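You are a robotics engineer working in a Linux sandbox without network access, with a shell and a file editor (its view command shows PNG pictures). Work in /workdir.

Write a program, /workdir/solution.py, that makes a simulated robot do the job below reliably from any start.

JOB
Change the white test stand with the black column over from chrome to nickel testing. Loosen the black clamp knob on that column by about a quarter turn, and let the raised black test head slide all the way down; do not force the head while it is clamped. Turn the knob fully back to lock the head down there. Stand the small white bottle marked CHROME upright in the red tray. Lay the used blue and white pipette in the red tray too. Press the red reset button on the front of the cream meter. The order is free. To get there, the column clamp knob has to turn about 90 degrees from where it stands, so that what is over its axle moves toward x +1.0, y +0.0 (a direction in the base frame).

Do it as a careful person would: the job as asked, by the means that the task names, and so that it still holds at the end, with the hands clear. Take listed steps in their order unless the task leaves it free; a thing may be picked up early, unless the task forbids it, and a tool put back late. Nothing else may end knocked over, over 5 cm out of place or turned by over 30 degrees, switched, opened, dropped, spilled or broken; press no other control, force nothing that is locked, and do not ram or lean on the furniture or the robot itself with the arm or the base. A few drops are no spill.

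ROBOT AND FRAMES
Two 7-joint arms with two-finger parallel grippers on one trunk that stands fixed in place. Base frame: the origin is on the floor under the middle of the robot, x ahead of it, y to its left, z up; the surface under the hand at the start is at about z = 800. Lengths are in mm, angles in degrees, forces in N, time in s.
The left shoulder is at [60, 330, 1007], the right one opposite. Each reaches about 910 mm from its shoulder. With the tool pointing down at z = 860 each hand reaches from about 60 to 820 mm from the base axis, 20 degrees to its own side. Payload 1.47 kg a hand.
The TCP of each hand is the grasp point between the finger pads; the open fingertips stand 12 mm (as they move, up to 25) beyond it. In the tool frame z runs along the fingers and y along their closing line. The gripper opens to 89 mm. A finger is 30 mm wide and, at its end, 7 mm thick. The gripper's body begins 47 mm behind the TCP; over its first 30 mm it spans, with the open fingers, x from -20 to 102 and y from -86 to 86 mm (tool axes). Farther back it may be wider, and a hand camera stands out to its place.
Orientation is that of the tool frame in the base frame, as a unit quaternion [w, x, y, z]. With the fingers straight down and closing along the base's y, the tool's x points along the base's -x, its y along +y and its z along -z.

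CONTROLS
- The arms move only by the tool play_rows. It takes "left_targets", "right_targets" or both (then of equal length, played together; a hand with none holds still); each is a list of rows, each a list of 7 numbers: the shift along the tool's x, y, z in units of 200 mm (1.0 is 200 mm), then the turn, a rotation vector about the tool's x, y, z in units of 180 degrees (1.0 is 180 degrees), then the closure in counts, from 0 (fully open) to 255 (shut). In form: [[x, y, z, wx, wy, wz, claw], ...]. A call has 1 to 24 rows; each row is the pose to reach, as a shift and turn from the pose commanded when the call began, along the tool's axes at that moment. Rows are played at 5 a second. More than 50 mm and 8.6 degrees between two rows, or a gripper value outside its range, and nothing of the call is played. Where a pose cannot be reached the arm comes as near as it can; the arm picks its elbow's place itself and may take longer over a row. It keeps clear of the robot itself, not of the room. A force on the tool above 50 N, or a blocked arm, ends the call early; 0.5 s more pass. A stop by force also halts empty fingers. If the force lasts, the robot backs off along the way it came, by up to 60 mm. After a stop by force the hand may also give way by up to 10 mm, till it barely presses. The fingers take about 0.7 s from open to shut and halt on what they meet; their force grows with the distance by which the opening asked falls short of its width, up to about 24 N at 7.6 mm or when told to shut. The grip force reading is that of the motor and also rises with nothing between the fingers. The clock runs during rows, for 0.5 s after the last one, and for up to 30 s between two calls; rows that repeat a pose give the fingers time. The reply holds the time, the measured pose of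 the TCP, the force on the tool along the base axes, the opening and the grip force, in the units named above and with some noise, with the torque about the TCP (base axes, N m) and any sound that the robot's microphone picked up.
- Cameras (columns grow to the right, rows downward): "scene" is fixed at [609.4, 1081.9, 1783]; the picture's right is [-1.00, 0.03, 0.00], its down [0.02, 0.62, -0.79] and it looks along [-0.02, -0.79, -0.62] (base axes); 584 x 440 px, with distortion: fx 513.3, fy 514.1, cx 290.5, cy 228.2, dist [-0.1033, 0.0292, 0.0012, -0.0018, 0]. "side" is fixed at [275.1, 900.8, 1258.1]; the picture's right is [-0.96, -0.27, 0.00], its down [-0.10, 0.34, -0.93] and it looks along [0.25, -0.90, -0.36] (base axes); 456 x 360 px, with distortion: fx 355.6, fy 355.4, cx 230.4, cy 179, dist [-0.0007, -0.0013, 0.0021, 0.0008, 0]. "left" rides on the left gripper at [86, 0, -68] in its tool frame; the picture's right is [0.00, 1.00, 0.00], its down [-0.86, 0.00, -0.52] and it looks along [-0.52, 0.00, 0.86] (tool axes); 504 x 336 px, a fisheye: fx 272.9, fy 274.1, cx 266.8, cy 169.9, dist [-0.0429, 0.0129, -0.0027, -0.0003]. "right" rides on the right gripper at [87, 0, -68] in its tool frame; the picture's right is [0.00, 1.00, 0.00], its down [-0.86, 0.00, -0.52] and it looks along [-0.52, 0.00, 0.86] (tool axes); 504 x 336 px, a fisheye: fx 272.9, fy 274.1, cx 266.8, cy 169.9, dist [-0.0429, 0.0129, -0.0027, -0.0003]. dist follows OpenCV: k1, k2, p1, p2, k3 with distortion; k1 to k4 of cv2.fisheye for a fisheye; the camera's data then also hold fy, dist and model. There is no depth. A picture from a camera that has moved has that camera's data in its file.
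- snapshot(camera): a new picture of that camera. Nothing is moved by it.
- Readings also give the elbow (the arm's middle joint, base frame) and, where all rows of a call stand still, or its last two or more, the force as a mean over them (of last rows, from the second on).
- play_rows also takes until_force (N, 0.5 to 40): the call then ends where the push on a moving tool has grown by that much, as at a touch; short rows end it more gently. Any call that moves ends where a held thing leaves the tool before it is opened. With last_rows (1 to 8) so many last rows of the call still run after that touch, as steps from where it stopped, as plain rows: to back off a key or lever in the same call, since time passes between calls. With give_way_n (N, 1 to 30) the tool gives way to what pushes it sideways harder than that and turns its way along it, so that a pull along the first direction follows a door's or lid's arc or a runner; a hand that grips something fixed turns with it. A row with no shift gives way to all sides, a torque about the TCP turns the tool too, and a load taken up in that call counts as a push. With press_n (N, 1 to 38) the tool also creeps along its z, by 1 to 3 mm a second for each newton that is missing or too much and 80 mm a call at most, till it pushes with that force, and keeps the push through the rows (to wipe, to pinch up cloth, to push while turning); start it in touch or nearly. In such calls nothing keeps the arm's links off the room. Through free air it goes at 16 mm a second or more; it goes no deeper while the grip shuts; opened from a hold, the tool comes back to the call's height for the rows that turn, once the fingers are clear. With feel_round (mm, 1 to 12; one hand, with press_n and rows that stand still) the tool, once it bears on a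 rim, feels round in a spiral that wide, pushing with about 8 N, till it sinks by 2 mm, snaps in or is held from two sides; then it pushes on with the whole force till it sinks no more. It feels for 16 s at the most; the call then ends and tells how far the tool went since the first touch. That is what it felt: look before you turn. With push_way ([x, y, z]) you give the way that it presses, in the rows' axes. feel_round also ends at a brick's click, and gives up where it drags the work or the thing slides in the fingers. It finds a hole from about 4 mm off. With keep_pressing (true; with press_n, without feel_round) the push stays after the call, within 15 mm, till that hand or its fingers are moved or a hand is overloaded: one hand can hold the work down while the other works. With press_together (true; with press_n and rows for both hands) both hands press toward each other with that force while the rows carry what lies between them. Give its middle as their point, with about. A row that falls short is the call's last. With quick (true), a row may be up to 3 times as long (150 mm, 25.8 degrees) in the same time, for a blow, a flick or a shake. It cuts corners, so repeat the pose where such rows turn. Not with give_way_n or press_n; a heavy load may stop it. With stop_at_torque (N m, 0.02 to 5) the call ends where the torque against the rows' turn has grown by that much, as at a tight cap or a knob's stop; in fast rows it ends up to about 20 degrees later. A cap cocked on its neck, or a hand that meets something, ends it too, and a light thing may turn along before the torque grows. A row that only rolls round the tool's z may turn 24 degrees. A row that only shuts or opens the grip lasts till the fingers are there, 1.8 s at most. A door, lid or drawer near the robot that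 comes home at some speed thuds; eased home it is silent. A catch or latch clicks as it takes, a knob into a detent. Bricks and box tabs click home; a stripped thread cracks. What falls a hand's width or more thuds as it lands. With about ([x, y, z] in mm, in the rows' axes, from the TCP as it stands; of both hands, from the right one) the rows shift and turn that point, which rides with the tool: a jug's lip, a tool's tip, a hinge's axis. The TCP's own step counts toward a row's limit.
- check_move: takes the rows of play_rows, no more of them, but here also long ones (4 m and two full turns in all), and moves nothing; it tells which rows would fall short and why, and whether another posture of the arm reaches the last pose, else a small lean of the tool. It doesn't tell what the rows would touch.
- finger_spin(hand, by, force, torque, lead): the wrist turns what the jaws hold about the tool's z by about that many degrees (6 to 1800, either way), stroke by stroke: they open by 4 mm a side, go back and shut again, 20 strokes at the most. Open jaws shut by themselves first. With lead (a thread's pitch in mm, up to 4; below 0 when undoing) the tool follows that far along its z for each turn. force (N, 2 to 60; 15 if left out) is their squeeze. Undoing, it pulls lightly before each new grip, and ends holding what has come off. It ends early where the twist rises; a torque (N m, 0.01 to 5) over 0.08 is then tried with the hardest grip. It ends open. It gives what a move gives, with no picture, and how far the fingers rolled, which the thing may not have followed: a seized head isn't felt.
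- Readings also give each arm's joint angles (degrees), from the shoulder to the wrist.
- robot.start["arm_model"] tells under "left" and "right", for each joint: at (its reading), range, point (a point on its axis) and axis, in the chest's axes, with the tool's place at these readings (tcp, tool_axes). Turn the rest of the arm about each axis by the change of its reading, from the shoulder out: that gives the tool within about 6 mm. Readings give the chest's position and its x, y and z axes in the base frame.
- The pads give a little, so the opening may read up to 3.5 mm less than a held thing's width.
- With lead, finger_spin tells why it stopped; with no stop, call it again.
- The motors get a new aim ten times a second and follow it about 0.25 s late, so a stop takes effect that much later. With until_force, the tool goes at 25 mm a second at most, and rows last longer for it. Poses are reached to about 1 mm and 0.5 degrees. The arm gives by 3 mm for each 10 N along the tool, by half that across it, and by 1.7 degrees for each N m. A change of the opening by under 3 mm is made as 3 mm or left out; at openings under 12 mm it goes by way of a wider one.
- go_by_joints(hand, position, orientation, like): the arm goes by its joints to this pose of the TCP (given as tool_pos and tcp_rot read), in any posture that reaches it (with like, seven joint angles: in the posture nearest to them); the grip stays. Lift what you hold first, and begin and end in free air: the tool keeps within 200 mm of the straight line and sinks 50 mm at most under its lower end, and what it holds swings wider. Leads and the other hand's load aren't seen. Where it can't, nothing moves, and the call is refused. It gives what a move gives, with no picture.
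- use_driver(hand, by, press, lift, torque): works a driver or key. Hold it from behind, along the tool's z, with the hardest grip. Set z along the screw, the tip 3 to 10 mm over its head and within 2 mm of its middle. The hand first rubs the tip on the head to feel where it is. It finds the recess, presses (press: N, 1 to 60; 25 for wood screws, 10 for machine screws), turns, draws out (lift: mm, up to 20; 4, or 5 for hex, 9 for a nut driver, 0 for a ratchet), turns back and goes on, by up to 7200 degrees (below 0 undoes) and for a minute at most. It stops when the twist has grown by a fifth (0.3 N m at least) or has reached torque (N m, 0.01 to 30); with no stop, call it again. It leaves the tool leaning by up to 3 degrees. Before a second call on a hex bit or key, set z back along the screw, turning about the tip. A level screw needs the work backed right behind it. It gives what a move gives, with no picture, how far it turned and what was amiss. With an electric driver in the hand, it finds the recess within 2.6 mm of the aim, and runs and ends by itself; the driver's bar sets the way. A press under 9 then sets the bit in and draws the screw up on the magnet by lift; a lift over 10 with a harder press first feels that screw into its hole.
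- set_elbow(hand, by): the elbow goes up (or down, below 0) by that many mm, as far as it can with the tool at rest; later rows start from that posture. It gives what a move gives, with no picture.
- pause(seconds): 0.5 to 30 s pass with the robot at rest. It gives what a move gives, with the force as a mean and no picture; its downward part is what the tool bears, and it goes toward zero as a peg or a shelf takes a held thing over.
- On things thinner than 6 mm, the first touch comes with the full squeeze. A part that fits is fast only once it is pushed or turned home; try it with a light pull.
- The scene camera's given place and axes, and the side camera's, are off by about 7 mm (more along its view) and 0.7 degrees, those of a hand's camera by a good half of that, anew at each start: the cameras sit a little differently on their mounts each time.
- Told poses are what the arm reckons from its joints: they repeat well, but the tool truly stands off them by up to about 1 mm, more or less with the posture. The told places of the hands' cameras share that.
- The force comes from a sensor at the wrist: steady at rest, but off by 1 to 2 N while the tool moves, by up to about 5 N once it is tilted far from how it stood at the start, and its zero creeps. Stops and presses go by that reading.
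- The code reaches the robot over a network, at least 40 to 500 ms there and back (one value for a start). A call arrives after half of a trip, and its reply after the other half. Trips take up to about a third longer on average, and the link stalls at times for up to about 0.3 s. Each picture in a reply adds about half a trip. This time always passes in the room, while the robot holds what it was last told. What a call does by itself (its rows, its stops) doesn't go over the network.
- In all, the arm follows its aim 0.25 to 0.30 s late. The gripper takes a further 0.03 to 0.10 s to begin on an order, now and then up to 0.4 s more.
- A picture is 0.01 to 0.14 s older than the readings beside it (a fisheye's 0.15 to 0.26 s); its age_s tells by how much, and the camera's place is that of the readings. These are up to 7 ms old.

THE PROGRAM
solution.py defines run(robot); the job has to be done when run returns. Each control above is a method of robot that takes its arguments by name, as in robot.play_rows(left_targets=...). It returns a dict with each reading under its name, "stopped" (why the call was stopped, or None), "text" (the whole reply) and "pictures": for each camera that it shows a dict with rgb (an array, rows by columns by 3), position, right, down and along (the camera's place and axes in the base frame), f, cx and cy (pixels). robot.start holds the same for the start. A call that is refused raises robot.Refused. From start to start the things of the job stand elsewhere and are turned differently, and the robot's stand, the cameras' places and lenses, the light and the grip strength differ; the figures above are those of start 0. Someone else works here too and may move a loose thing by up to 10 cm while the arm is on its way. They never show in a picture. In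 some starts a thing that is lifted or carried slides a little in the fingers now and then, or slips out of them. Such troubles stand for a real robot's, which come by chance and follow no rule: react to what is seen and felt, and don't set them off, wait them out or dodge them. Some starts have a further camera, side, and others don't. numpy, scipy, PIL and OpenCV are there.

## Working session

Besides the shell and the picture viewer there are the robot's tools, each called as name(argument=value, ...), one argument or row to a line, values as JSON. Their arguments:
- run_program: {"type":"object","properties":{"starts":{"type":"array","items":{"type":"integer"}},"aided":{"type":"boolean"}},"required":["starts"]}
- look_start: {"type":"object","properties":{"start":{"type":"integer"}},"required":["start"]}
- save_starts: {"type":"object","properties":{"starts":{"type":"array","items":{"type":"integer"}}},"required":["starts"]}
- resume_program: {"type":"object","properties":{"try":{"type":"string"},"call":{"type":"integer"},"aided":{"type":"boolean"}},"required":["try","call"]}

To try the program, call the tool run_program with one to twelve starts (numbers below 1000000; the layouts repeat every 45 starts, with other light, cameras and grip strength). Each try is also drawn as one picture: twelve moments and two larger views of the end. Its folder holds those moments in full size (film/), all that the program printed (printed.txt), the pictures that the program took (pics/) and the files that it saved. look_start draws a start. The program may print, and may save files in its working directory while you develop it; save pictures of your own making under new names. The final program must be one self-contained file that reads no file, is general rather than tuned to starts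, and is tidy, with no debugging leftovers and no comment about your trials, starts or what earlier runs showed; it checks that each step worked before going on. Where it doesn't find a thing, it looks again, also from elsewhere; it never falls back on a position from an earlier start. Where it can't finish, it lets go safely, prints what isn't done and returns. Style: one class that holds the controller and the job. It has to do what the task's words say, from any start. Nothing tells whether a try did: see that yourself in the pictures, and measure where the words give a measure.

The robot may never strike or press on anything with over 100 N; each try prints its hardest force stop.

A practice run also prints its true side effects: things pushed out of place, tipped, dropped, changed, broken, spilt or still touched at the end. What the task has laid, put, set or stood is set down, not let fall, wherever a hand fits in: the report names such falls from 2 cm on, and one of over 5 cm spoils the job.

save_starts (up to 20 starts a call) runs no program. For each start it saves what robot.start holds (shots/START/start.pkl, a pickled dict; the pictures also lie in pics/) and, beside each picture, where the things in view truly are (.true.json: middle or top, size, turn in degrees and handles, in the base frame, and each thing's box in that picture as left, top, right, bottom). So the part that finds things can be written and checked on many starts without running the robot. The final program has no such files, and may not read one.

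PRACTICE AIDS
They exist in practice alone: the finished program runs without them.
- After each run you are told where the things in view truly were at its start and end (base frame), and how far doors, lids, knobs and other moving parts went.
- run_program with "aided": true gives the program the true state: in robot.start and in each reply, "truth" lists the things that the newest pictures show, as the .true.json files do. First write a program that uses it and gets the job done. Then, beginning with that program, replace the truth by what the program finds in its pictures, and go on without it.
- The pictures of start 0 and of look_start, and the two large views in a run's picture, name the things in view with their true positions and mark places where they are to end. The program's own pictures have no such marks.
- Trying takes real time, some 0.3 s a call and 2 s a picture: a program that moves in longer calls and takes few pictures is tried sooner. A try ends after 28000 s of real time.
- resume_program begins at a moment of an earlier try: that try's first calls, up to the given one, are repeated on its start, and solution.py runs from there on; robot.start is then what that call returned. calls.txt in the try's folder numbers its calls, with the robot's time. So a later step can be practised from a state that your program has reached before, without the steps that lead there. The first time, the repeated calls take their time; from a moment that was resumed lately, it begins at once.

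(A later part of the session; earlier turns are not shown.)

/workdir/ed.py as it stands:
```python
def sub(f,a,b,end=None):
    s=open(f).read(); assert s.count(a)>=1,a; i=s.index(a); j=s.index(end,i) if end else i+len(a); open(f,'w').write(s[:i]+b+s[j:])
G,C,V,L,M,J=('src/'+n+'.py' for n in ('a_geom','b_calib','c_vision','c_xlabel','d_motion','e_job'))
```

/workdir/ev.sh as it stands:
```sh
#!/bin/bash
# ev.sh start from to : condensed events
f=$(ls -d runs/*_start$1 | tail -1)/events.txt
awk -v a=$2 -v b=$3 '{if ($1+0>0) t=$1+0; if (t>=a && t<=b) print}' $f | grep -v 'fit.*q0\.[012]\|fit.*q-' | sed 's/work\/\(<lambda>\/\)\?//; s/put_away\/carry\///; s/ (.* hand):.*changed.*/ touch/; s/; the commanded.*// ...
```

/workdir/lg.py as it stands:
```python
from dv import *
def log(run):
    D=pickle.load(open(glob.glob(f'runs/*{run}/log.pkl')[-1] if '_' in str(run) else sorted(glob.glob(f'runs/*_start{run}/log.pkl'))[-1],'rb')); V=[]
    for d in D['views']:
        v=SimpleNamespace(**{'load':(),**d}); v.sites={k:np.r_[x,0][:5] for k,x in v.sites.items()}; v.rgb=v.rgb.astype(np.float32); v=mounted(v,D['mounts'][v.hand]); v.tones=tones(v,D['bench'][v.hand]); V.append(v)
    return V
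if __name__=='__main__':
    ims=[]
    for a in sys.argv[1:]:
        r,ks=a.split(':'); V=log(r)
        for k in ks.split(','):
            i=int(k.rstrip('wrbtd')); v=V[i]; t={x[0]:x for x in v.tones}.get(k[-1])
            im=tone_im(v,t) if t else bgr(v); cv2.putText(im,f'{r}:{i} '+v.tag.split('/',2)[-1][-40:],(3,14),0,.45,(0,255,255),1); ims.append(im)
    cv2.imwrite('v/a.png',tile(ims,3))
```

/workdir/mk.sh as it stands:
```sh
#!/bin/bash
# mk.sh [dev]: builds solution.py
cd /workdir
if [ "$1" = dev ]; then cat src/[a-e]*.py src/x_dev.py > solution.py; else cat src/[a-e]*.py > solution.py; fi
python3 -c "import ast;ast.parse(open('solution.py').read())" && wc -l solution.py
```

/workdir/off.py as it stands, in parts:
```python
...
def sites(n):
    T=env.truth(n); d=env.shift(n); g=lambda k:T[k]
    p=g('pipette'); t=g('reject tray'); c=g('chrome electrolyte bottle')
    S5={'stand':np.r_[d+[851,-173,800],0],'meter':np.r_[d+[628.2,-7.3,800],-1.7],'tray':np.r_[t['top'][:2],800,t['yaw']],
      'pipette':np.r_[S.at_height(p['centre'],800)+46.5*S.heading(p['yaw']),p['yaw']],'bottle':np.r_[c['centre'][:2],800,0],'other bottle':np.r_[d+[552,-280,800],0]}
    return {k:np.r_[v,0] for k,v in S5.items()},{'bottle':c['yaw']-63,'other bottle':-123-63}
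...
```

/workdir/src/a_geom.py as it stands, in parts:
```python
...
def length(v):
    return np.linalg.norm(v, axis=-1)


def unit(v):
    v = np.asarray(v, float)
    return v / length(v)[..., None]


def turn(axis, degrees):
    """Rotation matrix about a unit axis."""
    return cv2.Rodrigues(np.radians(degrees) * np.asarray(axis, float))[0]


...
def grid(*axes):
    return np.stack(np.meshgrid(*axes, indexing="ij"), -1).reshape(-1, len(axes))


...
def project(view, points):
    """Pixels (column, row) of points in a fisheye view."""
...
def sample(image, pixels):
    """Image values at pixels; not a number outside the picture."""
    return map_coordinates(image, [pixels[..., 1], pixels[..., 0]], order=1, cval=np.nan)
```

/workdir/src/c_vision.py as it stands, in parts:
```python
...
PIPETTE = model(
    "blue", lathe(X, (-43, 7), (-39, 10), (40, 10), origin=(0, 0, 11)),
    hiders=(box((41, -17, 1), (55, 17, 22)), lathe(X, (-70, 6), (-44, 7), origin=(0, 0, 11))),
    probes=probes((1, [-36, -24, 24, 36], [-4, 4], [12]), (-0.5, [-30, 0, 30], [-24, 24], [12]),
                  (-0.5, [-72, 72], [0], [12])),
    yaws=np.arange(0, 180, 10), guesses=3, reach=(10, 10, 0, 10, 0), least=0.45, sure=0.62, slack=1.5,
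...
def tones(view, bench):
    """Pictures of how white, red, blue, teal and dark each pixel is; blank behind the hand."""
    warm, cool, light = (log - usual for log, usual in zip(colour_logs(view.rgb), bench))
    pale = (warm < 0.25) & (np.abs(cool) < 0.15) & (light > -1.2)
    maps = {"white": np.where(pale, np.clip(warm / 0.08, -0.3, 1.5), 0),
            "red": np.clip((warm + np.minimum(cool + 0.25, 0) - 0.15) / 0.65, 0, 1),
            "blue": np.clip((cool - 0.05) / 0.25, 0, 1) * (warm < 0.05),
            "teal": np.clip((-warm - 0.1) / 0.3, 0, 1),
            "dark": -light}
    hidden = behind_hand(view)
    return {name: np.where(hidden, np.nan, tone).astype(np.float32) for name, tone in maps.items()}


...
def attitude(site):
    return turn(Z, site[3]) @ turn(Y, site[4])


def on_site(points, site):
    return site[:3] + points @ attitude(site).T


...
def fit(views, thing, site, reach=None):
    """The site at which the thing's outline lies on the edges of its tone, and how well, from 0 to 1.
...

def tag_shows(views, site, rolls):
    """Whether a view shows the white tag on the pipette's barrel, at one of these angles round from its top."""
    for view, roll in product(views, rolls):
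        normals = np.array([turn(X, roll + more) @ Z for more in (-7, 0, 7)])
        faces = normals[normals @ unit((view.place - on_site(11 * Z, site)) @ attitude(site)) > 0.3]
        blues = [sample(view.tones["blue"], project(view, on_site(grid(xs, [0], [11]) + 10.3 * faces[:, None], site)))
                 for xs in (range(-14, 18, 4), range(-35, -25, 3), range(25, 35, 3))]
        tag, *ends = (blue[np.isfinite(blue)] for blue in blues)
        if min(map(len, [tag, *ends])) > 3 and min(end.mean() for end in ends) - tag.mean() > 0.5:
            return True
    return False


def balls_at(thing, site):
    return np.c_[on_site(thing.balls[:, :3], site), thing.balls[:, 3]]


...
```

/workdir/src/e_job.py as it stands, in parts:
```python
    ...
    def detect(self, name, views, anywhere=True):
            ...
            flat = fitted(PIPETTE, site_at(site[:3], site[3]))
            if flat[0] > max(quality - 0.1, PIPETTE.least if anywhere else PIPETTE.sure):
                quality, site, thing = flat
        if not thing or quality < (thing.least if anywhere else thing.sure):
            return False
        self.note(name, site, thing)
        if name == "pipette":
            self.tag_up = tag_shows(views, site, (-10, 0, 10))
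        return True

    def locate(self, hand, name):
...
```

```bash
cd /workdir; grep -n "ROLL" runs/026_start49/events.txt runs/026_start76/events.txt; ./ev.sh 49 75 620 | grep -v 'fit n[79]' | grep -v 'follow . [0-9]* \[ \?\(3[56]\|1[67]\)[0-9.]* *-\?[1-4][09][0-9.]* 11' | grep -v 'close_in\|feel l [678] ' | cut -c1-110 | head -170
```

```text
runs/026_start49/events.txt:106: 170.6  12.3 ROLL 1
runs/026_start49/events.txt:137: 235.4  13.3 ROLL 1
runs/026_start49/events.txt:173: 303.8  14.2 ROLL 1
runs/026_start49/events.txt:212: 370.5  15.1 ROLL 1
runs/026_start49/events.txt:250: 430.7  15.9 ROLL 1
runs/026_start49/events.txt:281: 493.0  16.9 ROLL 1
runs/026_start49/events.txt:338: 610.5  18.2 ROLL 1
runs/026_start76/events.txt:102: 153.5  12.0 ROLL -1
 90.1 grip l 1 [ 360.5 200.3 1151. ] F [-0.5 0.4 0.2] w 29.6 
 95.3 follow l 22 [374.3 15.3 972.9] F [ 0.2 -0.3 0.3] w 29.6 
 96.9 follow l 2 [373.8 15.9 916.4] F [-0.1 0.1 0.1] w 29.6 
 fit n1 [366.9 22.4 800. 233. 0. ] q0.84
 98.8 follow l 1 [374.3 16.5 906.7] F [-0.2 0.2 0. ] w 29.6 
 fit n1 [367.4 22.8 800. 233. 0. ] q0.88
 106.8 follow l 6 [ 374.6 17.1 1020.3] F [0. 0.4 0. ] w 29.6 
 fit n1 [413.2 -61.7 800. 29.5 0. ] q0.75
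 fit n1 [413.2 -61.7 800. 29.5 0. ] q0.75
 fit n1 [412.4 -62.2 800. 209.4 0. ] q0.75
 110.2 follow l 8 [416.9 -70.7 916.7] F [0.1 0.2 0.2] w 29.6 
 fit n1 [411.4 -63. 800. 209.2 0. ] q0.86
 112.0 follow l 1 [416.2 -71.1 906.4] F [0.2 0.2 0.3] w 29.6 
 fit n1 [411.7 -62.6 800. 209. 0. ] q0.89
 fit n1 [412. -62.5 800. 209. 0. ] q0.88
 121.7 grip l 1 [416.8 -70.3 830.8] F [0.2 0.4 0.5] w 20.7 
 124.5 follow l 8 [416.1 -70.8 924.9] F [ 0.4 0. -0.3] w 20.7 
 129.9 follow l 22 [402.1 484.2 986.6] F [-0.3 0.5 -0.3] w 20.7 
 132.5 follow l 7 [490.3 513.5 924. ] F [-0.5 0.4 -0.3] w 20.7 
 132.5 look 16 left get_ready/attempt/carry/put/bring/locate [490.3 513.5 924. ]
 fit n1 [491.1 475.3 800. 80.3 0. ] q0.70
 134.9 follow l 4 [ 489.5 513.7 1019.4] F [-0.4 -0.1 -0.5] w 20.7 
 134.9 look 17 left get_ready/attempt/carry/put/bring/locate [ 489.5 513.7 1019.4]
 fit n1 [490.2 478.5 800. 82.3 0. ] q0.71
 fit n1 [490.2 478.5 800. 82.3 0. ] q0.71
 fit n1 [490.2 478.5 800. 82.3 0. ] q0.71
 fit n1 [531.9 508.3 800. 172.5 0. ] q0.60
 138.2 follow l 7 [490.4 513.5 924.5] F [-0.4 0.5 -0.4] w 20.7 
 142.2 feel l 15 [489.8 513.6 853.9] F [-0.5 0.4 -0.5] w 20.3 
 145.5 feel l 19 [490. 513.8 838.9] F [0.1 0.6 1.3] w 20.3 stopped in row 13 touch
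 147.1 grip l 1 [490. 513.8 838.9] F [0. 0.5 0.4] w 30.0 
 148.8 follow l 2 [496.9 517.5 846.7] F [-0.4 0.4 0.3] w 30.0 
 151.2 follow l 6 [491.2 513.6 925.3] F [-0.3 0.5 0.3] w 30.0 
 151.2 look 18 left get_ready/attempt/carry/put/locate [491.2 513.6 925.3]
 fit n1 [473. 508.3 804. 111.2 0. ] q0.83
 159.8 grip l 1 [ 360.6 200.1 1149.6] F [0. 0.4 0.3] w 88.9 
 165.0 follow l 20 [500.1 518.5 914.8] F [-0.1 0.6 0.1] w 88.9 
 165.0 look 19 left attempt/put_away/way_to_roll/way_to_roll/inspect [500.1 518.5 914.8]
 fit n1 [473. 505.3 804. 110. 0. ] q0.45
 170.6 ROLL 1
 172.5 grip l 1 [ 360.7 200. 1148.9] F [-0.4 0.3 0.5] w 29.6 
 177.0 follow l 16 [475.4 485.1 919.7] F [-0.1 0.1 0.6] w 29.6 
 fit n1 [474.4 509.5 804. 110.3 0. ] q0.90
 178.8 follow l 1 [475.9 486.8 910.2] F [-0.1 0.3 0.1] w 29.6 
 fit n1 [474.3 509.8 804. 110.5 0. ] q0.91
 fit n1 [473.6 509. 804. 110.9 0. ] q0.79
 188.7 grip l 1 [475.8 486.7 834.5] F [0.2 0. 1.2] w 20.7 
 191.5 follow l 8 [475.9 486.3 925.6] F [-0.1 0.2 -0.7] w 20.7 
 197.0 follow l 19 [417.1 1.2 918.1] F [-0.4 0.3 -0.6] w 20.7 
 198.4 follow l 1 [417.3 1.5 925.7] F [-0.6 0.6 -0.5] w 20.7 
 202.6 feel l 16 [418.4 1.1 848.4] F [-0.5 0.1 -0.4] w 20.7 
 206.6 feel l 19 [418.3 0.9 828.9] F [-0.2 0.2 0.6] w 20.7 stopped in row 16 touch
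 208.2 grip l 1 [418.3 0.6 830.2] F [-1.2 0.4 3.3] w 29.6 
 210.0 follow l 3 [426.8 1.2 837.2] F [-0.7 0.1 0.2] w 29.6 
 212.4 follow l 6 [417.6 1.7 926. ] F [-0.5 -0.1 0.4] w 29.6 
 212.4 look 23 left attempt/put/locate [417.6 1.7 926. ]
 fit n1 [405.7 20.9 800. 81.5 0. ] q0.91
 230.1 follow r 19 [435.7 15.6 911.2] F [0.1 0.4 0.2] w 88.9 
 230.1 look 24 right attempt/put_away/way_to_roll/way_to_roll/inspect [435.7 15.6 911.2]
 fit n1 [405.9 21.3 800. 81.4 0. ] q0.77
 235.4 ROLL 1
 246.4 follow l 12 [399.4 22.6 916.1] F [0. 0.6 0.1] w 29.6 
 fit n1 [405.3 21.5 800. 81.1 0. ] q0.88
 248.2 follow l 1 [399.2 22.9 906.2] F [0.1 0.7 0. ] w 29.6 
 fit n1 [405.3 21.7 800. 81.1 0. ] q0.91
 fit n1 [405.5 21.5 800. 81.1 0. ] q0.89
 257.8 grip l 1 [399.3 21.7 830.3] F [0.1 0.3 0. ] w 20.7 
 260.6 follow l 8 [398.5 22. 925.9] F [ 0.1 0.5 -0.7] w 20.7 
 265.9 follow l 19 [491.9 512.1 924.1] F [-0.3 0.3 -0.4] w 20.7 
 265.9 look 28 left attempt/put/bring/locate [491.9 512.1 924.1]
 fit n1 [489.7 476.1 800. 80.8 0. ] q0.58
 268.3 follow l 4 [ 492. 512.8 1020. ] F [ 0. 0.4 -0.7] w 20.7 
 268.3 look 29 left attempt/put/bring/locate [ 492. 512.8 1020. ]
 fit n1 [490. 478.8 800. 82.2 0. ] q0.85
 271.3 follow l 7 [491.4 511.7 923.5] F [-0.2 0.4 -0.8] w 20.7 
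 275.3 feel l 15 [490.3 513. 852.5] F [-0.1 0.3 -0.2] w 20.7 
 278.7 feel l 19 [490.5 513.3 837.4] F [-0.2 0.5 0.9] w 20.7 stopped in row 13 touch
 280.3 grip l 1 [490.5 513.3 837.4] F [-0.1 0.5 0.2] w 29.6 
 281.9 follow l 2 [497.7 516.2 845.7] F [-0.1 0.6 0.4] w 29.6 
 284.4 follow l 6 [491. 512.1 923.5] F [0. 0.7 0.3] w 29.6 
 284.4 look 30 left attempt/put/locate [491. 512.1 923.5]
 fit n1 [470.9 503. 804. 119.8 0. ] q0.68
 292.6 grip l 1 [ 360.1 200.1 1150.4] F [-0.2 1. 0.1] w 88.9 
 298.0 follow l 21 [495.6 518.7 914.9] F [-0.4 0.7 0.3] w 88.9 
 298.0 look 31 left attempt/put_away/way_to_roll/way_to_roll/inspect [495.6 518.7 914.9]
 fit n1 [469.7 502.1 804. 117.9 0. ] q0.52
 303.8 ROLL 1
 305.9 grip l 1 [ 358.8 199.8 1149.3] F [0.1 0.5 0.2] w 29.6 
 310.3 follow l 16 [470.6 503.8 918.5] F [0.1 0.6 0. ] w 29.6 
 fit n1 [471.7 503. 804. 119.9 0. ] q0.89
 312.1 follow l 1 [471.4 502.8 907.9] F [-0.3 0.5 0.5] w 29.6 
 fit n1 [472.4 503. 804. 119.9 0. ] q0.83
 fit n1 [471.4 505.8 804. 118.5 0. ] q0.61
 320.2 follow l 6 [ 471.5 503.5 1020.4] F [-0.2 0.4 0.1] w 29.6 
 fit n1 [472.7 502.6 804. 120. 0. ] q0.81
 324.0 follow l 11 [471.8 501.8 856.3] F [-0.2 0.5 0.3] w 29.6 
 328.1 grip l 1 [473.2 503. 832. ] F [0. 0.5 0. ] w 20.7 
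 330.9 follow l 8 [472.9 502.9 924.9] F [-0.3 0.4 -0.9] w 20.7 
 334.0 follow l 8 [487.7 512.5 920.9] F [ 0. 0.4 -0.1] w 20.7 
 334.0 look 36 left attempt/put/bring/locate [487.7 512.5 920.9]
 fit n1 [489.8 475.3 800. 80.4 0. ] q0.70
 336.4 follow l 4 [ 487.1 512.3 1019.8] F [-0.3 0.4 -0.5] w 20.7 
 336.4 look 37 left attempt/put/bring/locate [ 487.1 512.3 1019.8]
 fit n1 [490.1 478.6 800. 81.9 0. ] q0.81
 339.4 follow l 7 [488. 512.7 920.8] F [-0.7 0.3 -0.5] w 20.7 
 343.4 feel l 15 [487.4 512.1 849.2] F [-0.5 0.6 -0.2] w 20.7 
 346.7 feel l 19 [487.6 512.2 835.2] F [-0.6 0.5 0.7] w 20.7 stopped in row 13 touch
 348.4 grip l 1 [487.5 512.1 835.6] F [-1.2 0. 2.1] w 29.2 
 350.0 follow l 2 [494.9 516.1 843.9] F [-0.5 0.3 0.4] w 29.6 
 352.4 follow l 6 [487.8 511.8 920.4] F [-0.1 0.5 0.2] w 29.6 
 352.4 look 38 left attempt/put/locate [487.8 511.8 920.4]
 fit n1 [470.8 505.3 804. 113.1 0. ] q0.70
 359.2 grip l 1 [ 360.3 201.5 1151.2] F [-0.3 0.9 0.3] w 88.9 
 364.7 follow l 21 [499.2 515.6 914. ] F [-0.3 0.5 0.1] w 88.9 
 364.7 look 39 left attempt/put_away/way_to_roll/way_to_roll/inspect [499.2 515.6 914. ]
 fit n1 [468.8 504.6 804. 112.8 0. ] q0.50
 370.5 ROLL 1
 372.3 grip l 1 [ 361.2 202.7 1153.1] F [ 0. 0.4 -0.2] w 29.6 
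 376.8 follow l 16 [469.9 504.1 915.2] F [ 0. 0.4 -0.1] w 29.6 
 fit n1 [471.9 505.6 804. 113.6 0. ] q0.89
 378.6 follow l 1 [471.9 505.1 905. ] F [-0.2 0.3 0.2] w 29.6 
 380.6 feel l 5 [472.3 506.2 886.6] F [-0.1 0.3 0.2] w 29.6 
 fit n1 [471.9 505.6 804. 113.3 0. ] q0.80
 fit n1 [471. 508.7 804. 111.4 0. ] q0.68
 388.0 grip l 1 [471.7 508.2 831.9] F [0.2 0.8 0.4] w 20.7 
 390.8 follow l 8 [471.1 509.3 924.8] F [ 0. 0.3 -1. ] w 20.7 
 393.7 follow l 8 [487.5 511.2 921.4] F [-0.2 0.3 -0.3] w 20.7 
 393.7 look 43 left attempt/put/bring/locate [487.5 511.2 921.4]
 fit n1 [490.3 475. 800. 80.4 0. ] q0.73
 396.1 follow l 4 [ 487.3 511.7 1019.8] F [-0.4 0.3 -0.7] w 20.7 
 396.1 look 44 left attempt/put/bring/locate [ 487.3 511.7 1019.8]
 fit n1 [490. 478.9 800. 81.9 0. ] q0.80
 fit n1 [490. 478.9 800. 81.9 0. ] q0.80
 fit n1 [490. 478.9 800. 81.9 0. ] q0.80
 399.4 follow l 7 [488.2 511.1 921. ] F [-0.3 0.5 -0.8] w 20.7 
 403.4 feel l 15 [487.5 511.3 849.4] F [-0.6 0.3 -0.4] w 20.7 
 406.8 feel l 19 [488.2 511.6 835. ] F [-0.3 0. 1. ] w 20.7 stopped in row 13 touch
 408.4 grip l 1 [488.1 511.5 835.5] F [-1.4 -0.2 2.5] w 29.2 
 410.2 follow l 3 [495.7 514.7 843.8] F [-0.1 0.3 0. ] w 29.6 
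 412.6 follow l 6 [487.6 512.2 921.2] F [-0.3 0.4 0. ] w 29.6 
 412.6 look 45 left attempt/put/locate [487.6 512.2 921.2]
 fit n1 [474. 502.9 804. 113.2 0. ] q0.73
 419.4 grip l 1 [ 359.3 199.4 1148.5] F [-0.1 0.4 0.2] w 88.9 
 424.9 follow l 21 [501.7 514.3 914.8] F [-0.3 0.3 0.2] w 88.9 
 424.9 look 46 left attempt/put_away/way_to_roll/way_to_roll/inspect [501.7 514.3 914.8]
 fit n1 [472.3 502.4 804. 113.5 0. ] q0.51
 430.7 ROLL 1
 432.5 grip l 1 [ 359.3 199. 1148.5] F [-0.3 0.6 -0.1] w 29.6 
 437.1 follow l 16 [477.6 479.3 918.8] F [ 0. 0.6 -0.1] w 29.6 
 fit n1 [474.1 504.4 804. 114.4 0. ] q0.90
 438.9 follow l 1 [477.8 481. 908.8] F [ 0. 0.9 -0.1] w 29.6 
 440.9 feel l 5 [477.8 482. 888.4] F [0.1 0.7 0.3] w 29.6 
 fit n1 [473.7 504.6 804. 114.7 0. ] q0.89
 fit n1 [473.2 504.6 804. 114.9 0. ] q0.79
 448.4 grip l 1 [476.5 482.5 834.2] F [ 0.5 -0.1 0.4] w 20.7 
 451.2 follow l 8 [476.9 481.9 926. ] F [ 0.4 0.4 -0.9] w 20.7 
 456.6 follow l 19 [417.4 1. 916.4] F [-0.1 0.4 -0.7] w 20.7 
 458.0 follow l 1 [417.6 1.1 924.7] F [-0.5 0.5 -0.8] w 20.7 
 462.2 feel l 16 [418.3 1. 848.3] F [-0.1 0.5 -0.3] w 20.7 
 465.7 feel l 19 [418.8 1.5 832.7] F [-0.4 0.3 1. ] w 20.7 stopped in row 14 touch
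 467.3 grip l 1 [418.8 1.5 832.7] F [-0.4 0.3 0.4] w 29.6 
 469.1 follow l 3 [427. 0.7 841.2] F [-0.6 0. 0.3] w 29.6 
 471.5 follow l 6 [417.7 2.2 924.7] F [-0.6 0.3 0.1] w 29.6 
 471.5 look 50 left attempt/put/locate [417.7 2.2 924.7]
 fit n1 [395.4 19.9 800. 88.8 0. ] q0.89
 487.8 follow r 18 [423.1 19.4 910.7] F [0.2 0.2 0. ] w 88.9 
 487.8 look 51 right attempt/put_away/way_to_roll/way_to_roll/inspect [423.1 19.4 910.7]
 fit n1 [395.7 20.4 800. 88.5 0. ] q0.78
 493.0 ROLL 1
 494.8 grip r 1 [ 359.7 -200.5 1148.6] F [ 0.6 0.1 -0.2] w 29.6 
```

```bash
cd /workdir; export OMP_NUM_THREADS=1; python3 lg.py 026_start49:18,19,19b,24,31,39,46,51,17; grep -n "slipped\|thud\|heard" runs/026_start49/events.txt | cut -c1-200; ./ev.sh 49 690 860 | grep -v 'follow . [0-9]* \[ \?\(3[56]\|1[67]\)[0-9.]* *-\?[1-4][09][0-9.]* 11' | grep -v 'survey' | cut -c1-150 | head -60
```

```text
629:1137.6  48.6   play press_reset r 1 [549.7  93.9 876.1] F [-1.9  0.4 -0.3] w 0.0   ['heard: click']
 691.6 follow l 12 [502.8 450.4 916.8] F [-0.1 0.2 -0.8] w 20.7 
 691.6 look 71 left attempt/put/bring/locate [502.8 450.4 916.8]
 fit n1 [490.8 482. 800. 82.8 0. ] q0.84
 696.0 feel l 15 [502.1 450.5 846.6] F [-0.3 0.6 -0.7] w 20.7 
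 699.4 feel l 19 [502.8 450.7 830.9] F [0.4 0.5 0. ] w 20.7 stopped in row 13 touch
 701.0 grip l 1 [502.7 450.7 830.9] F [0.2 0.3 0.1] w 29.6 
 702.8 follow l 3 [502.6 450.7 843. ] F [ 0. 0.6 -0.1] w 29.6 
 705.0 follow l 5 [502.8 450.5 917.1] F [-0.3 0.2 -0.2] w 29.6 
 705.0 look 72 left attempt/put/locate [502.8 450.5 917.1]
 fit n1 [502.4 450.3 804. -65.3 0. ] q0.85
 710.8 follow l 22 [ 405.8 281.4 1102. ] F [-0.3 0. 0.1] w 29.6 
 724.2 grip r 1 [ 359.9 -200.1 1150.1] F [0.2 0.3 0. ] w 88.9 
 729.2 follow r 19 [ 488.2 -180.6 898.4] F [ 0.1 0.3 -0.1] w 88.9 
 729.2 look 73 right attempt/put_away/read_labels/read_from/inspect [ 488.2 -180.6 898.4]
 fit n1 [ 501. -180.1 800. 0. 0. ] q0.45
 label np.float64(174.04363740174304))
 736.3 grip r 1 [ 360.7 -199.2 1150.2] F [0.5 0.2 0. ] w 69.8 
 742.0 follow r 22 [ 561.7 -401.3 1014.2] F [ 0.3 0.2 -0.4] w 69.8 
 744.0 follow r 4 [ 580.6 -420.6 940.6] F [ 0.2 0.1 -0.3] w 69.8 
 744.0 look 74 right attempt/pick/close_in/locate [ 580.6 -420.6 940.6]
 fit n1 [ 581.7 -420. 800. 0. 0. ] q0.56
 745.8 follow r 1 [ 581.8 -420.1 930.8] F [ 0.2 0.4 -0.1] w 69.8 
 748.1 feel r 6 [ 582. -420.2 909.8] F [ 0.6 0.5 -0.2] w 69.8 
 748.1 look 75 right attempt/pick/close_in/locate [ 582. -420.2 909.8]
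 fit n1 [ 581.6 -419.7 800. 0. 0. ] q0.56
 751.1 feel r 8 [ 581.7 -419.5 880.2] F [ 0.3 0.1 -0.2] w 69.8 
 751.1 look 76 right attempt/pick/close_in/locate [ 581.7 -419.5 880.2]
 fit n1 [ 581.8 -419.5 800. 0. 0. ] q0.56
 754.0 feel r 7 [ 581.8 -419.3 855.3] F [ 0.2 0.3 -0.2] w 69.8 
 755.8 grip r 1 [ 581.9 -419.2 855.5] F [ 0.4 0.2 -0.1] w 44.1 
 757.8 follow r 8 [ 580.9 -419.1 924.7] F [ 0.3 0.2 -1.3] w 22.6 stopped in row 7 (right hand): the held thing left the tool
 757.8 look 77 right attempt/put/seen_hold [ 580.9 -419.1 924.7]
 759.8 follow r 2 [ 581. -419.5 941.1] F [ 0.2 0.2 -1.4] w 22.6 
 759.8 look 78 right attempt/put/seen_hold [ 581. -419.5 941.1]
 762.1 follow r 22 [ 581. -420.6 1053.9] F [ 0.3 -0.1 -0.4] w 0.0 stopped in row 5 (right hand): the held thing left the tool
 764.0 grip l 1 [ 170.5 400.6 1149.5] F [ 0.1 0.5 -0.1] w 88.9 
 765.6 grip r 1 [ 581. -420.2 1054. ] F [ 0.3 0.4 -0.4] w 28.1 
 770.8 follow r 22 [ 380.1 -218.6 1141.9] F [0.1 0.3 0. ] w 28.1 
 778.0 grip r 1 [ 169.2 -400.1 1149.2] F [ 0.4 0.2 -0.2] w 88.9 
 785.5 follow l 13 [ 329.8 150. 1179.4] F [-0.1 0.2 -0.2] w 88.9 
 791.1 follow l 22 [ 432.5 149.5 1104.3] F [ 0.3 0.4 -0.1] w 88.9 
 792.9 follow l 3 [ 441.1 150.2 1096.7] F [-0.1 0.5 0. ] w 88.9 
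 796.7 follow l 11 [ 442.1 420.4 1097.7] F [ 0. 0.2 -0.4] w 88.9 
 812.0 follow r 11 [ 329.5 -350.3 1180.7] F [0.2 0.3 0.1] w 88.9 
 816.2 follow r 13 [ 330.8 -49.8 1179.6] F [0.4 0.2 0. ] w 88.9 
 821.8 follow r 22 [ 428.2 -58.2 1106.8] F [0.5 0.2 0.3] w 88.9 
 823.8 follow r 4 [ 441.7 -60.3 1096.8] F [0.3 0.3 0.1] w 88.9 
 827.8 follow r 12 [ 441.9 -340.5 1095.9] F [0.4 0.4 0. ] w 88.9 
 fit n7 [489.6 479.4 800. 82.3 0. ] q0.86
 fit n7 [504.5 448.8 804. -66.1 0. ] q0.54
 fit n7 [504.1 449.8 804. 113.4 0. ] q0.47
 fit n7 [504.1 449.8 804. 113.4 0. ] q0.47
 fit n7 [504.5 448.8 804. 293.9 0. ] q0.54
 fit n7 [503.5 448.6 806.7 111.3 9.8] q0.54
 fit n7 [504.5 447. 806.7 293.1 -3. ] q0.57
 fit n7 [504.5 448.8 804. 293.9 0. ] q0.55
 fit n7 [ 501.3 -180.2 800. 0. 0. ] q0.59
 fit n7 [ 582.9 -471.9 822. 223.3 90. ] q0.81
 fit n7 [866. 78.5 822. 259.1 90. ] q0.31
 fit n7 [ 505.7 -524.7 822. 25.2 90. ] q0.46
```

View /workdir/v/a.png

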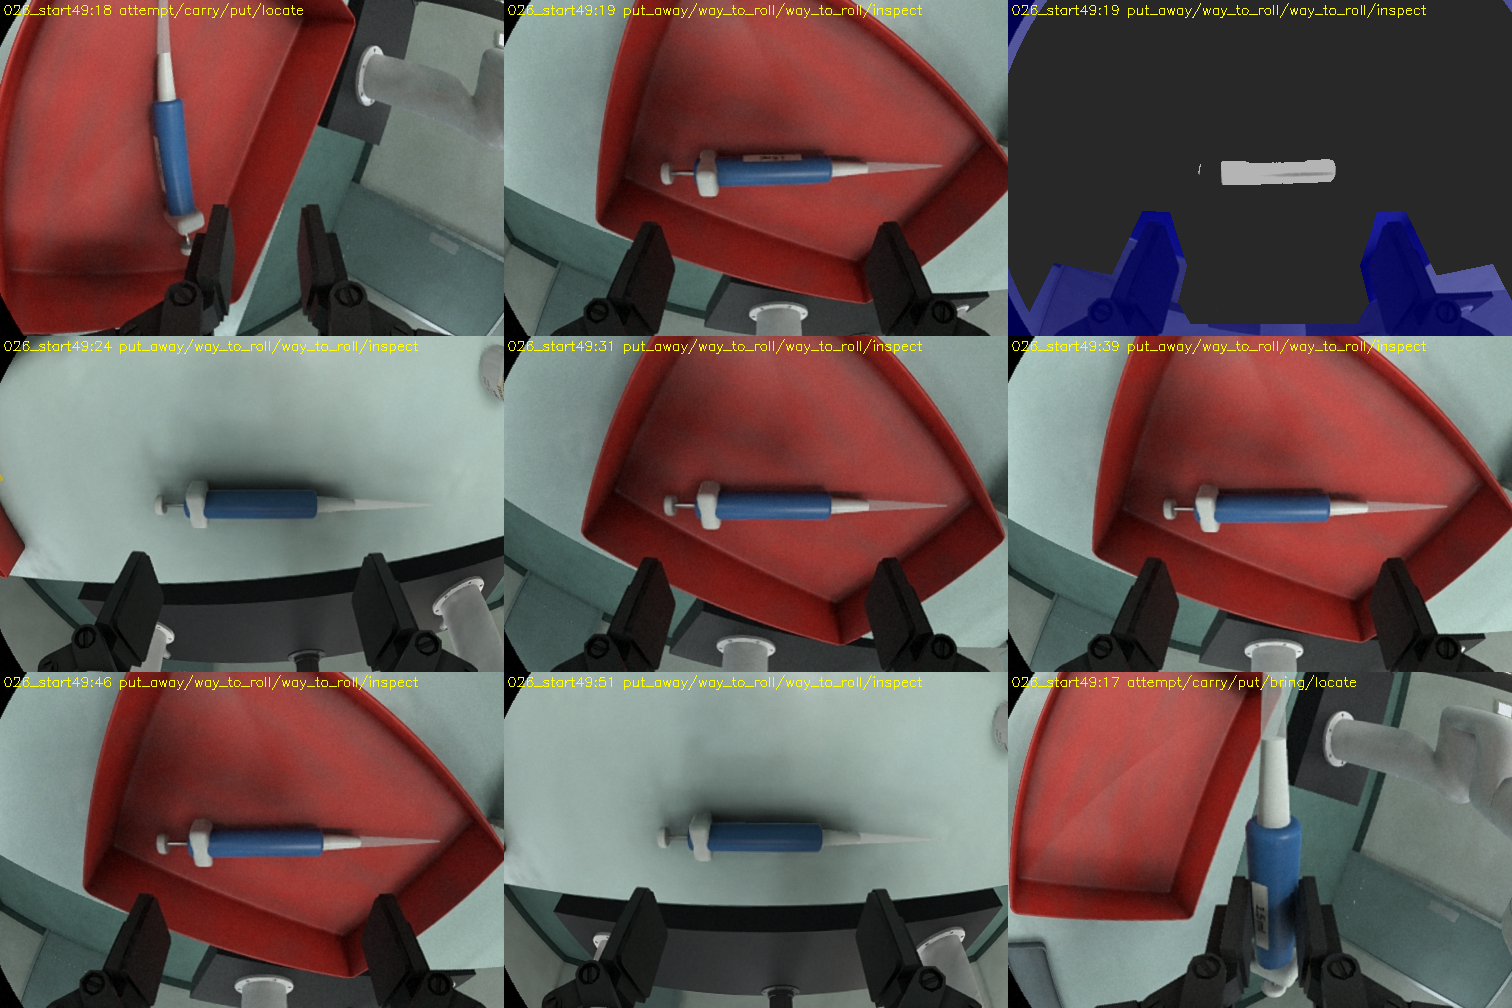

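```bash
cd /workdir; export OMP_NUM_THREADS=1; python3 - <<'E'
from ed import *
sub(V,'''        blues = [sample(view.tones["blue"]''','''        red = np.log(view.rgb[..., 0] + 6)
        shades = [sample(red, project(view, on_site(grid(xs, [0], [11]) + 10.3 * faces[:, None], site)))
                  for xs in (range(-14, 18, 4), range(-35, -25, 3), range(25, 35, 3))]
        tag, *ends = (shade[np.isfinite(shade)] for shade in shades)
        if min(map(len, [tag, *ends])) > 3 and tag.mean() - max(end.mean() for end in ends) > 0.5:
''',end='            return True\n    return False')
E
./mk.sh dev
cat > t15.py <<'E'
from lg import *
import glob,os,re
def margin(view,site,rolls):
    best=-9
    for roll in rolls:
        normals = np.array([turn(X, roll + more) @ Z for more in (-7, 0, 7)])
        faces = normals[normals @ unit((view.place - on_site(11 * Z, site)) @ attitude(site)) > 0.3]
        red = np.where(np.isnan(view.tones['dark']),np.nan,np.log(view.rgb[..., 0] + 6))
        shades = [sample(red, project(view, on_site(grid(xs, [0], [11]) + 10.3 * faces[:, None], site))) for xs in (range(-14, 18, 4), range(-35, -25, 3), range(25, 35, 3))]
        tag, *ends = (shade[np.isfinite(shade)] for shade in shades)
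        if min(map(len, [tag, *ends])) > 3: best=max(best,tag.mean() - max(end.mean() for end in ends))
    return best
for d in sorted(glob.glob('runs/02[0-6]_*'))+sorted(glob.glob('runs/019_*')):
    if not os.path.exists(d+'/log.pkl'): continue
    V=log(os.path.basename(d)); out=[]
    for i,v in enumerate(V):
        if 'pipette' not in v.sites: continue
        if not (v.tag.endswith('way_to_roll/inspect') or v.tag.endswith('put/locate') or 'check_tray' in v.tag): continue
        s=v.sites['pipette']
        if length(s[:2]-v.tool[0][:2])>150: continue
        s2,q=fit([v],PIPETTE,s)
        if q<.62 and 'inspect' not in v.tag: continue
        if q>=.62: s=s2
        up=margin(v,s,(-10,0,10))
        out.append('%.1f'%up if 'inspect' not in v.tag else '[%d: %.1f %.1f]'%(i,up,margin(v,s,range(50,101,10))))
    print(d[5:],' '.join(out))
E
python3 t15.py
```

```text
1477 solution.py
020_start61 -0.1 [15: -0.0 0.6] [23: 0.0 0.6] [31: 0.0 0.6] -9.0 [55: 0.0 0.6] [63: 0.0 0.5] [71: 0.1 0.5] [79: 0.0 0.6] [87: 0.0 0.5] -0.1
020_start62 -0.0 0.0 [20: -0.0 0.0] -0.1 [27: -0.0 0.0] 1.1 1.0 0.9 0.9
020_start64 -0.1 [15: -0.0 -0.0] 1.0 -9.0 0.9
021_start62 1.0 -9.0 0.9
021_start64 1.0 0.9
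021_start66 1.0
022_start62 1.0 0.9
022_start64 
023_start104 1.0
023_start109 1.0
024_start67 1.0 0.9 0.8
024_start68 1.0 0.9 0.8
024_start69 1.0 0.7 0.9
024_start70 1.1 1.1 0.9
024_start72 1.0 -9.0 0.9
024_start73 1.0 1.0 1.0
024_start74 1.0 1.0 0.8
024_start76 0.9 1.0 0.9
024_start77 0.9 0.9 0.8
024_start78 0.9 0.8 0.9
025_start49 
025_start61 0.0 [13: -0.1 -0.0] -0.1 [20: -0.0 -0.0] 0.1 [25: -0.1 0.0] 1.1 1.1 0.9
025_start76 
026_start49 -0.1 [19: 0.1 0.8] -0.3 [24: 0.0 -0.0] 0.0 [31: 0.0 -0.0] 0.0 [39: 0.0 -0.1] 0.0 [46: 0.0 -0.1] -0.2 [51: 0.1 -0.0] -0.1 [63: -0.0 -0.0] 0.8 1.0
026_start76 0.0 [18: 0.1 0.8] 0.9 0.9
019_start104 1.0 -9.0 0.9
019_start58 1.1 1.0 0.8
019_start60 -0.0 -0.0
019_start62 1.0 -9.0 0.9
019_start63 0.9 1.0 0.9
019_start64 1.0 -9.0 0.9
019_start65 1.0 0.9 0.9
019_start66 1.0 1.0 0.9
```

```bash
cd /workdir; export OMP_NUM_THREADS=1; python3 - <<'E'
from ed import *
sub(V,'''        red = np.log(view.rgb[..., 0] + 6)''','''        tag, *ends = (sample(view.tones["glow"], project(view, on_site(grid(xs, [0], [11]) + 10.3 * faces[:, None], site)))
''',end='            return True\n    return False')
sub(V,'''def tag_shows(''','''def tag_shows(views, site, rolls):
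    """Whether a view shows the white tag on the pipette's barrel, at one of these angles round from its top."""
    for view, roll in product(views, rolls):
        normals = np.array([turn(X, roll + more) @ Z for more in (-7, 0, 7)])
        faces = normals[normals @ unit((view.place - on_site(11 * Z, site)) @ attitude(site)) > 0.3]
        strips = [on_site(grid(xs, [0], [11]) + 10.3 * faces[:, None], site)
                  for xs in (range(-14, 18, 4), range(-35, -25, 3), range(25, 35, 3))]
        shades = [sample(view.tones["bright in red"], project(view, strip)) for strip in strips]
        tag, *ends = (shade[np.isfinite(shade)] for shade in shades)
        if min(map(len, [tag, *ends])) > 3 and tag.mean() - max(end.mean() for end in ends) > 0.35:
            return True
    return False


''',end='def balls_at')
sub(V,'''            "dark": -light}''','''            "dark": -light, "bright in red": warm + light}''')
sub(V,'''"""Pictures of how white, red, blue, teal and dark each pixel is; blank behind the hand."""''','''"""Pictures of how much each pixel has of each tone; blank behind the hand."""''')
E
./mk.sh dev
cat > t16.py <<'E'
from lg import *
import glob,os,re
# survey views: is the tag seen from afar, on flat untouched pipettes?
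for d in sorted(glob.glob('runs/02[4-6]_*'))+sorted(glob.glob('runs/019_*')):
    V=log(os.path.basename(d)); s=[v for v in V if 'pipette' in v.sites][0].sites['pipette']
    ins=[(i,tag_shows([v],v.sites['pipette'],(-10,0,10)),tag_shows([v],v.sites['pipette'],range(50,101,10))) for i,v in enumerate(V) if v.tag.endswith('way_to_roll/inspect')]
    print(d[5:],[int(tag_shows([v],s,(-10,0,10))) for v in V[:9]],[(i,int(a),int(b)) for i,a,b in ins])
E
python3 t16.py
```

```text
1477 solution.py
024_start67 [1, 1, 1, 0, 1, 0, 1, 1, 0] []
024_start68 [1, 1, 1, 1, 0, 1, 1, 1, 1] []
024_start69 [1, 1, 1, 0, 1, 0, 1, 1, 1] []
024_start70 [1, 1, 1, 1, 1, 0, 1, 0, 0] []
024_start72 [1, 1, 1, 1, 0, 0, 1, 1, 0] []
024_start73 [1, 1, 1, 1, 0, 1, 1, 1, 1] []
024_start74 [1, 1, 1, 1, 0, 1, 1, 1, 0] []
024_start76 [1, 1, 1, 1, 0, 1, 1, 1, 0] []
024_start77 [1, 1, 1, 1, 0, 1, 1, 1, 1] []
024_start78 [1, 1, 1, 0, 1, 1, 1, 1, 1] []
025_start49 [1, 1, 1, 0, 1, 0, 1, 1, 1] []
025_start61 [1, 1, 1, 1, 0, 1, 1, 1, 0] [(13, 0, 0), (20, 0, 0), (25, 0, 0)]
025_start76 [1, 1, 1, 1, 0, 1, 1, 1, 0] []
026_start49 [1, 1, 1, 0, 1, 0, 1, 1, 1] [(19, 0, 1), (24, 0, 0), (31, 0, 0), (39, 0, 0), (46, 0, 0), (51, 0, 0), (63, 0, 0)]
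026_start76 [1, 1, 1, 1, 0, 1, 1, 1, 0] [(18, 0, 1)]
019_start104 [1, 1, 1, 1, 1, 0, 1, 1, 1] []
019_start58 [1, 1, 1, 1, 1, 1, 1, 1, 1] []
019_start60 [1, 1, 1, 1, 0, 1, 1, 1, 0] []
019_start62 [1, 1, 1, 1, 0, 1, 1, 0, 0] []
019_start63 [1, 1, 1, 0, 0, 1, 1, 1, 1] []
019_start64 [1, 1, 1, 0, 1, 0, 1, 1, 1] []
019_start65 [1, 1, 1, 1, 1, 1, 1, 1, 1] []
019_start66 [1, 1, 1, 0, 0, 1, 1, 1, 0] []
```

```bash
cd /workdir; export OMP_NUM_THREADS=1; cat > t16.py <<'E'
from lg import *
for d in ('019_start60','026_start49','020_start61'):
    V=log(d); groups=[]
    for i,v in enumerate(V):
        if 'take_stock' in v.tag:
            if groups and groups[-1][-1]==i-1 and len(groups[-1])<7: groups[-1].append(i)
            else: groups.append([i])
    for g in groups[:5]:
        if g[-1]+1>=len(V): continue
        s=V[g[-1]+1].sites['pipette']
        print(d,g[0],s,[int(tag_shows([V[i]],s,(-10,0,10))) for i in g])
E
python3 t16.py; ./ev.sh 76 330 480 | grep -v 'follow . [0-9]* \[ \?\(3[56]\|1[67]\)[0-9.]* *-\?[1-4][09][0-9.]* 11' | grep -v 'survey' | cut -c1-150 | head -5; grep -n "seen_hold" -A1 runs/026_start76/events.txt | cut -c1-150
```

```text
019_start60 13 [ 336.5 -100.4  800.   268.9    0. ] [0, 0, 0, 0, 0, 0, 0]
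019_start60 35 [ 336.3 -100.4  800.   269.     0. ] [0, 0, 0, 0, 0, 0, 0]
019_start60 46 [322.7 -84.5 817.6 263.5  13.8] [0, 0, 0, 0, 0, 0, 0]
019_start60 74 [325.9 -73.5 819.  263.9  14.5] [0, 0, 0, 0, 0, 0, 0]
026_start49 56 [399.4  -1.7 800.   85.3   0. ] [0, 0, 0, 0, 0, 0, 0]
026_start49 79 [504.5 448.8 804.  293.9   0. ] [1, 1, 1, 0, 1, 1, 0]
026_start49 86 [504.8 448.4 804.  293.8   0. ] [1, 1, 1, 0, 1, 1, 0]
026_start49 93 [505.  448.8 804.  293.7   0. ] [1, 1, 1, 0, 1, 1, 0]
026_start49 100 [504.7 448.7 804.  293.7   0. ] [1, 1, 1, 0, 1, 1, 0]
020_start61 16 [470.6 315.1 804.  113.    0. ] [0, 0, 0, 0, 0, 0, 0]
020_start61 24 [470.6 315.1 804.  113.3   0. ] [0, 0, 0, 0, 0, 0, 0]
020_start61 32 [470.4 315.2 804.  112.9   0. ] [0, 0, 0, 0, 0, 0, 0]
020_start61 56 [470.5 314.7 804.  113.1   0. ] [0, 0, 0, 0, 0, 0, 0]
020_start61 64 [470.6 315.4 804.  113.    0. ] [0, 0, 0, 0, 0, 0, 0]
 332.4 feel r 20 [433.3 92.4 859.4] F [ 1.4 1.5 -1.1] w 43.2 
 334.1 grip r 1 [433.3 92.4 859.5] F [1.5 1.3 0. ] w 71.0 
 348.5 grip r 1 [ 169.4 -399.4 1150.6] F [ 0. 0.1 -0.1] w 89.0 
 355.8 follow l 13 [ 330.6 150.2 1180.5] F [-0.6 -0.1 0.4] w 89.0 
 361.2 follow l 22 [ 431.4 150.6 1103.5] F [-0.8 -0.4 0.8] w 89.0 
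160: 250.7  14.4 look 30 right work/attempt/put_away/carry/put/seen_hold [ 511.1 -492.6  941.4]
161-        fit BOTTLE n1 [ 511.4 -492.2  888.6    0.1   -0.1] q0.71 SLIDE [0.2 0.6 2.2 0.  0. ]
--
178: 264.4  16.4 look 34 right work/attempt/put_away/carry/put/seen_hold [ 432.3   91.6 1110. ]
179-        fit BOTTLE n1 [ 433.2   90.7 1052.8   80.1    0.3] q0.35 SLIDE [ 1.1 -0.6 -2.2  0.   0. ]
180: 264.4  16.4 look 35 right work/attempt/put_away/carry/put/seen_hold [ 432.3   91.6 1110. ]
181-        fit BOTTLE n1 [ 432.8   91.1 1054.5   80.1    0.3] q0.34 SLIDE [ 0.6 -0.2 -0.5  0.   0. ]
--
197: 272.5  17.2 look 39 right work/attempt/put_away/carry/put/seen_hold [ 433.1   90.9 1110.3]
198-        fit BOTTLE n1 [ 434.    90.6 1053.6   80.2   -0.2] q0.34 SLIDE [ 0.8 -0.4 -1.7  0.   0. ]
199: 272.5  17.3 look 40 right work/attempt/put_away/carry/put/seen_hold [ 433.1   90.9 1110.3]
200-        fit BOTTLE n1 [ 434.2   90.4 1052.7   80.2   -0.2] q0.38 SLIDE [ 1.  -0.7 -2.6  0.   0. ]
--
216: 280.8  18.1 look 44 right work/attempt/put_away/carry/put/seen_hold [ 432.9   90.3 1109.8]
217-        fit BOTTLE n1 [ 433.7   90.  1053.4   80.2   -0.2] q0.34 SLIDE [ 0.7 -0.4 -1.4  0.   0. ]
218: 280.8  18.2 look 45 right work/attempt/put_away/carry/put/seen_hold [ 432.9   90.3 1109.8]
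219-        fit BOTTLE n1 [ 433.7   90.  1053.3   80.2   -0.2] q0.36 SLIDE [ 0.7 -0.5 -1.5  0.   0. ]
--
235: 289.0  19.2 look 49 right work/attempt/put_away/carry/put/seen_hold [ 433.1   89.2 1109.8]
236-        fit BOTTLE n1 [ 433.2   88.9 1055.6   80.2    0.2] q0.41 SLIDE [ 0.2 -0.1  0.8  0.   0. ]
237: 289.0  19.2 look 50 right work/attempt/put_away/carry/put/seen_hold [ 433.1   89.2 1109.8]
238-        fit BOTTLE n1 [ 433.2   88.9 1055.6   80.2    0.2] q0.40 SLIDE [ 0.2 -0.1  0.8  0.   0. ]
--
254: 297.2  20.3 look 54 right work/attempt/put_away/carry/put/seen_hold [ 433.4   89.8 1110.1]
255-        fit BOTTLE n1 [ 430.3   90.4 1102.3   79.9    0.1] q0.15 SLIDE [-3.1  0.7 47.2  0.   0. ]
256: 297.2  20.3 look 55 right work/attempt/put_away/carry/put/seen_hold [ 433.4   89.8 1110.1]
257-        fit BOTTLE n1 [ 433.8   89.5 1054.9   79.9    0.1] q0.41 SLIDE [ 0.4 -0.3 -0.2  0.   0. ]
--
273: 305.6  21.4 look 59 right work/attempt/put_away/carry/put/seen_hold [ 432.6   90.9 1109.6]
274-        fit BOTTLE n1 [ 433.4   90.3 1053.1   80.1    0. ] q0.35 SLIDE [ 0.8 -0.5 -1.5  0.   0. ]
```

```bash
cd /workdir; export OMP_NUM_THREADS=1; sed -n 158,182p runs/026_start76/events.txt | cut -c1-150; sed -n 274,290p runs/026_start76/events.txt | cut -c1-150;  python3 lg.py 026_start76:31,32,33,31r,32r,33r
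```

```text
 248.1  14.4   play grip r 1 [ 511.1 -492.4  854.9] F [ 0.5  0.5 -1. ] w 43.2   
 250.7  14.4   play follow r 8 [ 511.1 -492.6  941.4] F [ 0.2  0.6 -2. ] w 43.2   
 250.7  14.4 look 30 right work/attempt/put_away/carry/put/seen_hold [ 511.1 -492.6  941.4]
        fit BOTTLE n1 [ 511.4 -492.2  888.6    0.1   -0.1] q0.71 SLIDE [0.2 0.6 2.2 0.  0. ]
 258.0  15.6   play follow r 22 [ 435.6   89.1 1002.8] F [ 1.5  1.5 -1.5] w 43.2   
 260.3  15.6   play follow r 2 [432.2  91.4 944.9] F [ 1.4  1.3 -1.4] w 43.2   
 260.3  15.7 look 31 right work/attempt/put_away/carry/put/bring/locate [432.2  91.4 944.9]
        fit TRAY n1 [394.5 154.4 800.   98.1   0. ] q0.74
 262.2  15.7   play follow r 3 [ 432.5   90.2 1020.3] F [ 1.5  1.5 -1.4] w 43.2   
 262.2  15.7 look 32 right work/attempt/put_away/carry/put/bring/locate [ 432.5   90.2 1020.3]
        fit TRAY n1 [400.9 159.8 800.   94.9   0. ] q0.36
        fit TRAY n1 [759.4  -2.4 800.  132.    0. ] q0.03
        fit TRAY n1 [524.  -44.  800.  135.2   0. ] q0.03
        fit TRAY n1 [566.3 -85.7 800.  135.3   0. ] q0.02
 264.4  16.0   play follow r 3 [ 432.3   91.6 1110. ] F [ 1.8  1.5 -1.5] w 43.2   
 264.4  16.0 look 33 right work/attempt/put_away/carry/put/bring/locate [ 432.3   91.6 1110. ]
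        fit TRAY n1 [350.7 113.4 800.   83.4   0. ] q0.00
        fit TRAY n1 [751.1   4.2 800.  132.9   0. ] q0.03
        fit TRAY n1 [695.  -45.2 800.  140.1   0. ] q0.01
        fit TRAY n1 [499.6 -19.8 800.  136.    0. ] q0.03
 264.4  16.4 look 34 right work/attempt/put_away/carry/put/seen_hold [ 432.3   91.6 1110. ]
        fit BOTTLE n1 [ 433.2   90.7 1052.8   80.1    0.3] q0.35 SLIDE [ 1.1 -0.6 -2.2  0.   0. ]
 264.4  16.4 look 35 right work/attempt/put_away/carry/put/seen_hold [ 432.3   91.6 1110. ]
        fit BOTTLE n1 [ 432.8   91.1 1054.5   80.1    0.3] q0.34 SLIDE [ 0.6 -0.2 -0.5  0.   0. ]
 268.4  16.6   play follow r 8 [432.8  90.4 944.5] F [ 1.5  1.6 -1.6] w 43.2   
        fit BOTTLE n1 [ 433.4   90.3 1053.1   80.1    0. ] q0.35 SLIDE [ 0.8 -0.5 -1.5  0.   0. ]
 308.1  21.4   play grip l 1 [ 170.1  400.6 1150. ] F [-0.5  0.   0.3] w 89.0   
 313.0  21.4   play feel r 20 [ 433.2   91.2 1059.4] F [ 1.7  1.5 -1.3] w 43.2   
 317.8  21.4   play feel r 20 [ 433.5   91.9 1009.7] F [ 1.6  1.5 -1.3] w 43.2   
 322.7  21.4   play feel r 20 [433.3  91.8 959.9] F [ 1.6  1.4 -1.2] w 43.2   
 327.6  21.4   play feel r 20 [433.1  92.1 909.3] F [ 1.6  1.3 -1.3] w 43.2   
 332.4  21.5   play feel r 20 [433.3  92.4 859.4] F [ 1.4  1.5 -1.1] w 43.2   
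 334.1  21.5   play grip r 1 [433.3  92.4 859.5] F [1.5 1.3 0. ] w 71.0   
 339.2  21.8   play follow r 18 [ 359.9 -201.4 1149.2] F [ 1.5  1.3 -0.7] w 71.7   
 346.9  21.9   play follow r 12 [ 169.3 -399.5 1150.6] F [-0.1  0.2  0. ] w 71.0   
 348.5  21.9   play grip r 1 [ 169.4 -399.4 1150.6] F [ 0.   0.1 -0.1] w 89.0   
 352.1  21.9   play follow l 12 [ 359.9  199.7 1150. ] F [-0.5  0.   0.2] w 89.0   
 355.8  21.9   play follow l 13 [ 330.6  150.2 1180.5] F [-0.6 -0.1  0.4] w 89.0   
 355.8  21.9 look 60 left work/attempt/take_stock/survey [ 330.6  150.2 1180.5]
 361.2  21.9   play follow l 22 [ 431.4  150.6 1103.5] F [-0.8 -0.4  0.8] w 89.0   
 362.8  21.9   play follow l 3 [ 441.7  149.9 1096.8] F [-0.8 -0.6  0.8] w 89.0   
 362.8  22.0 look 61 left work/attempt/take_stock/survey [ 441.7  149.9 1096.8]
```

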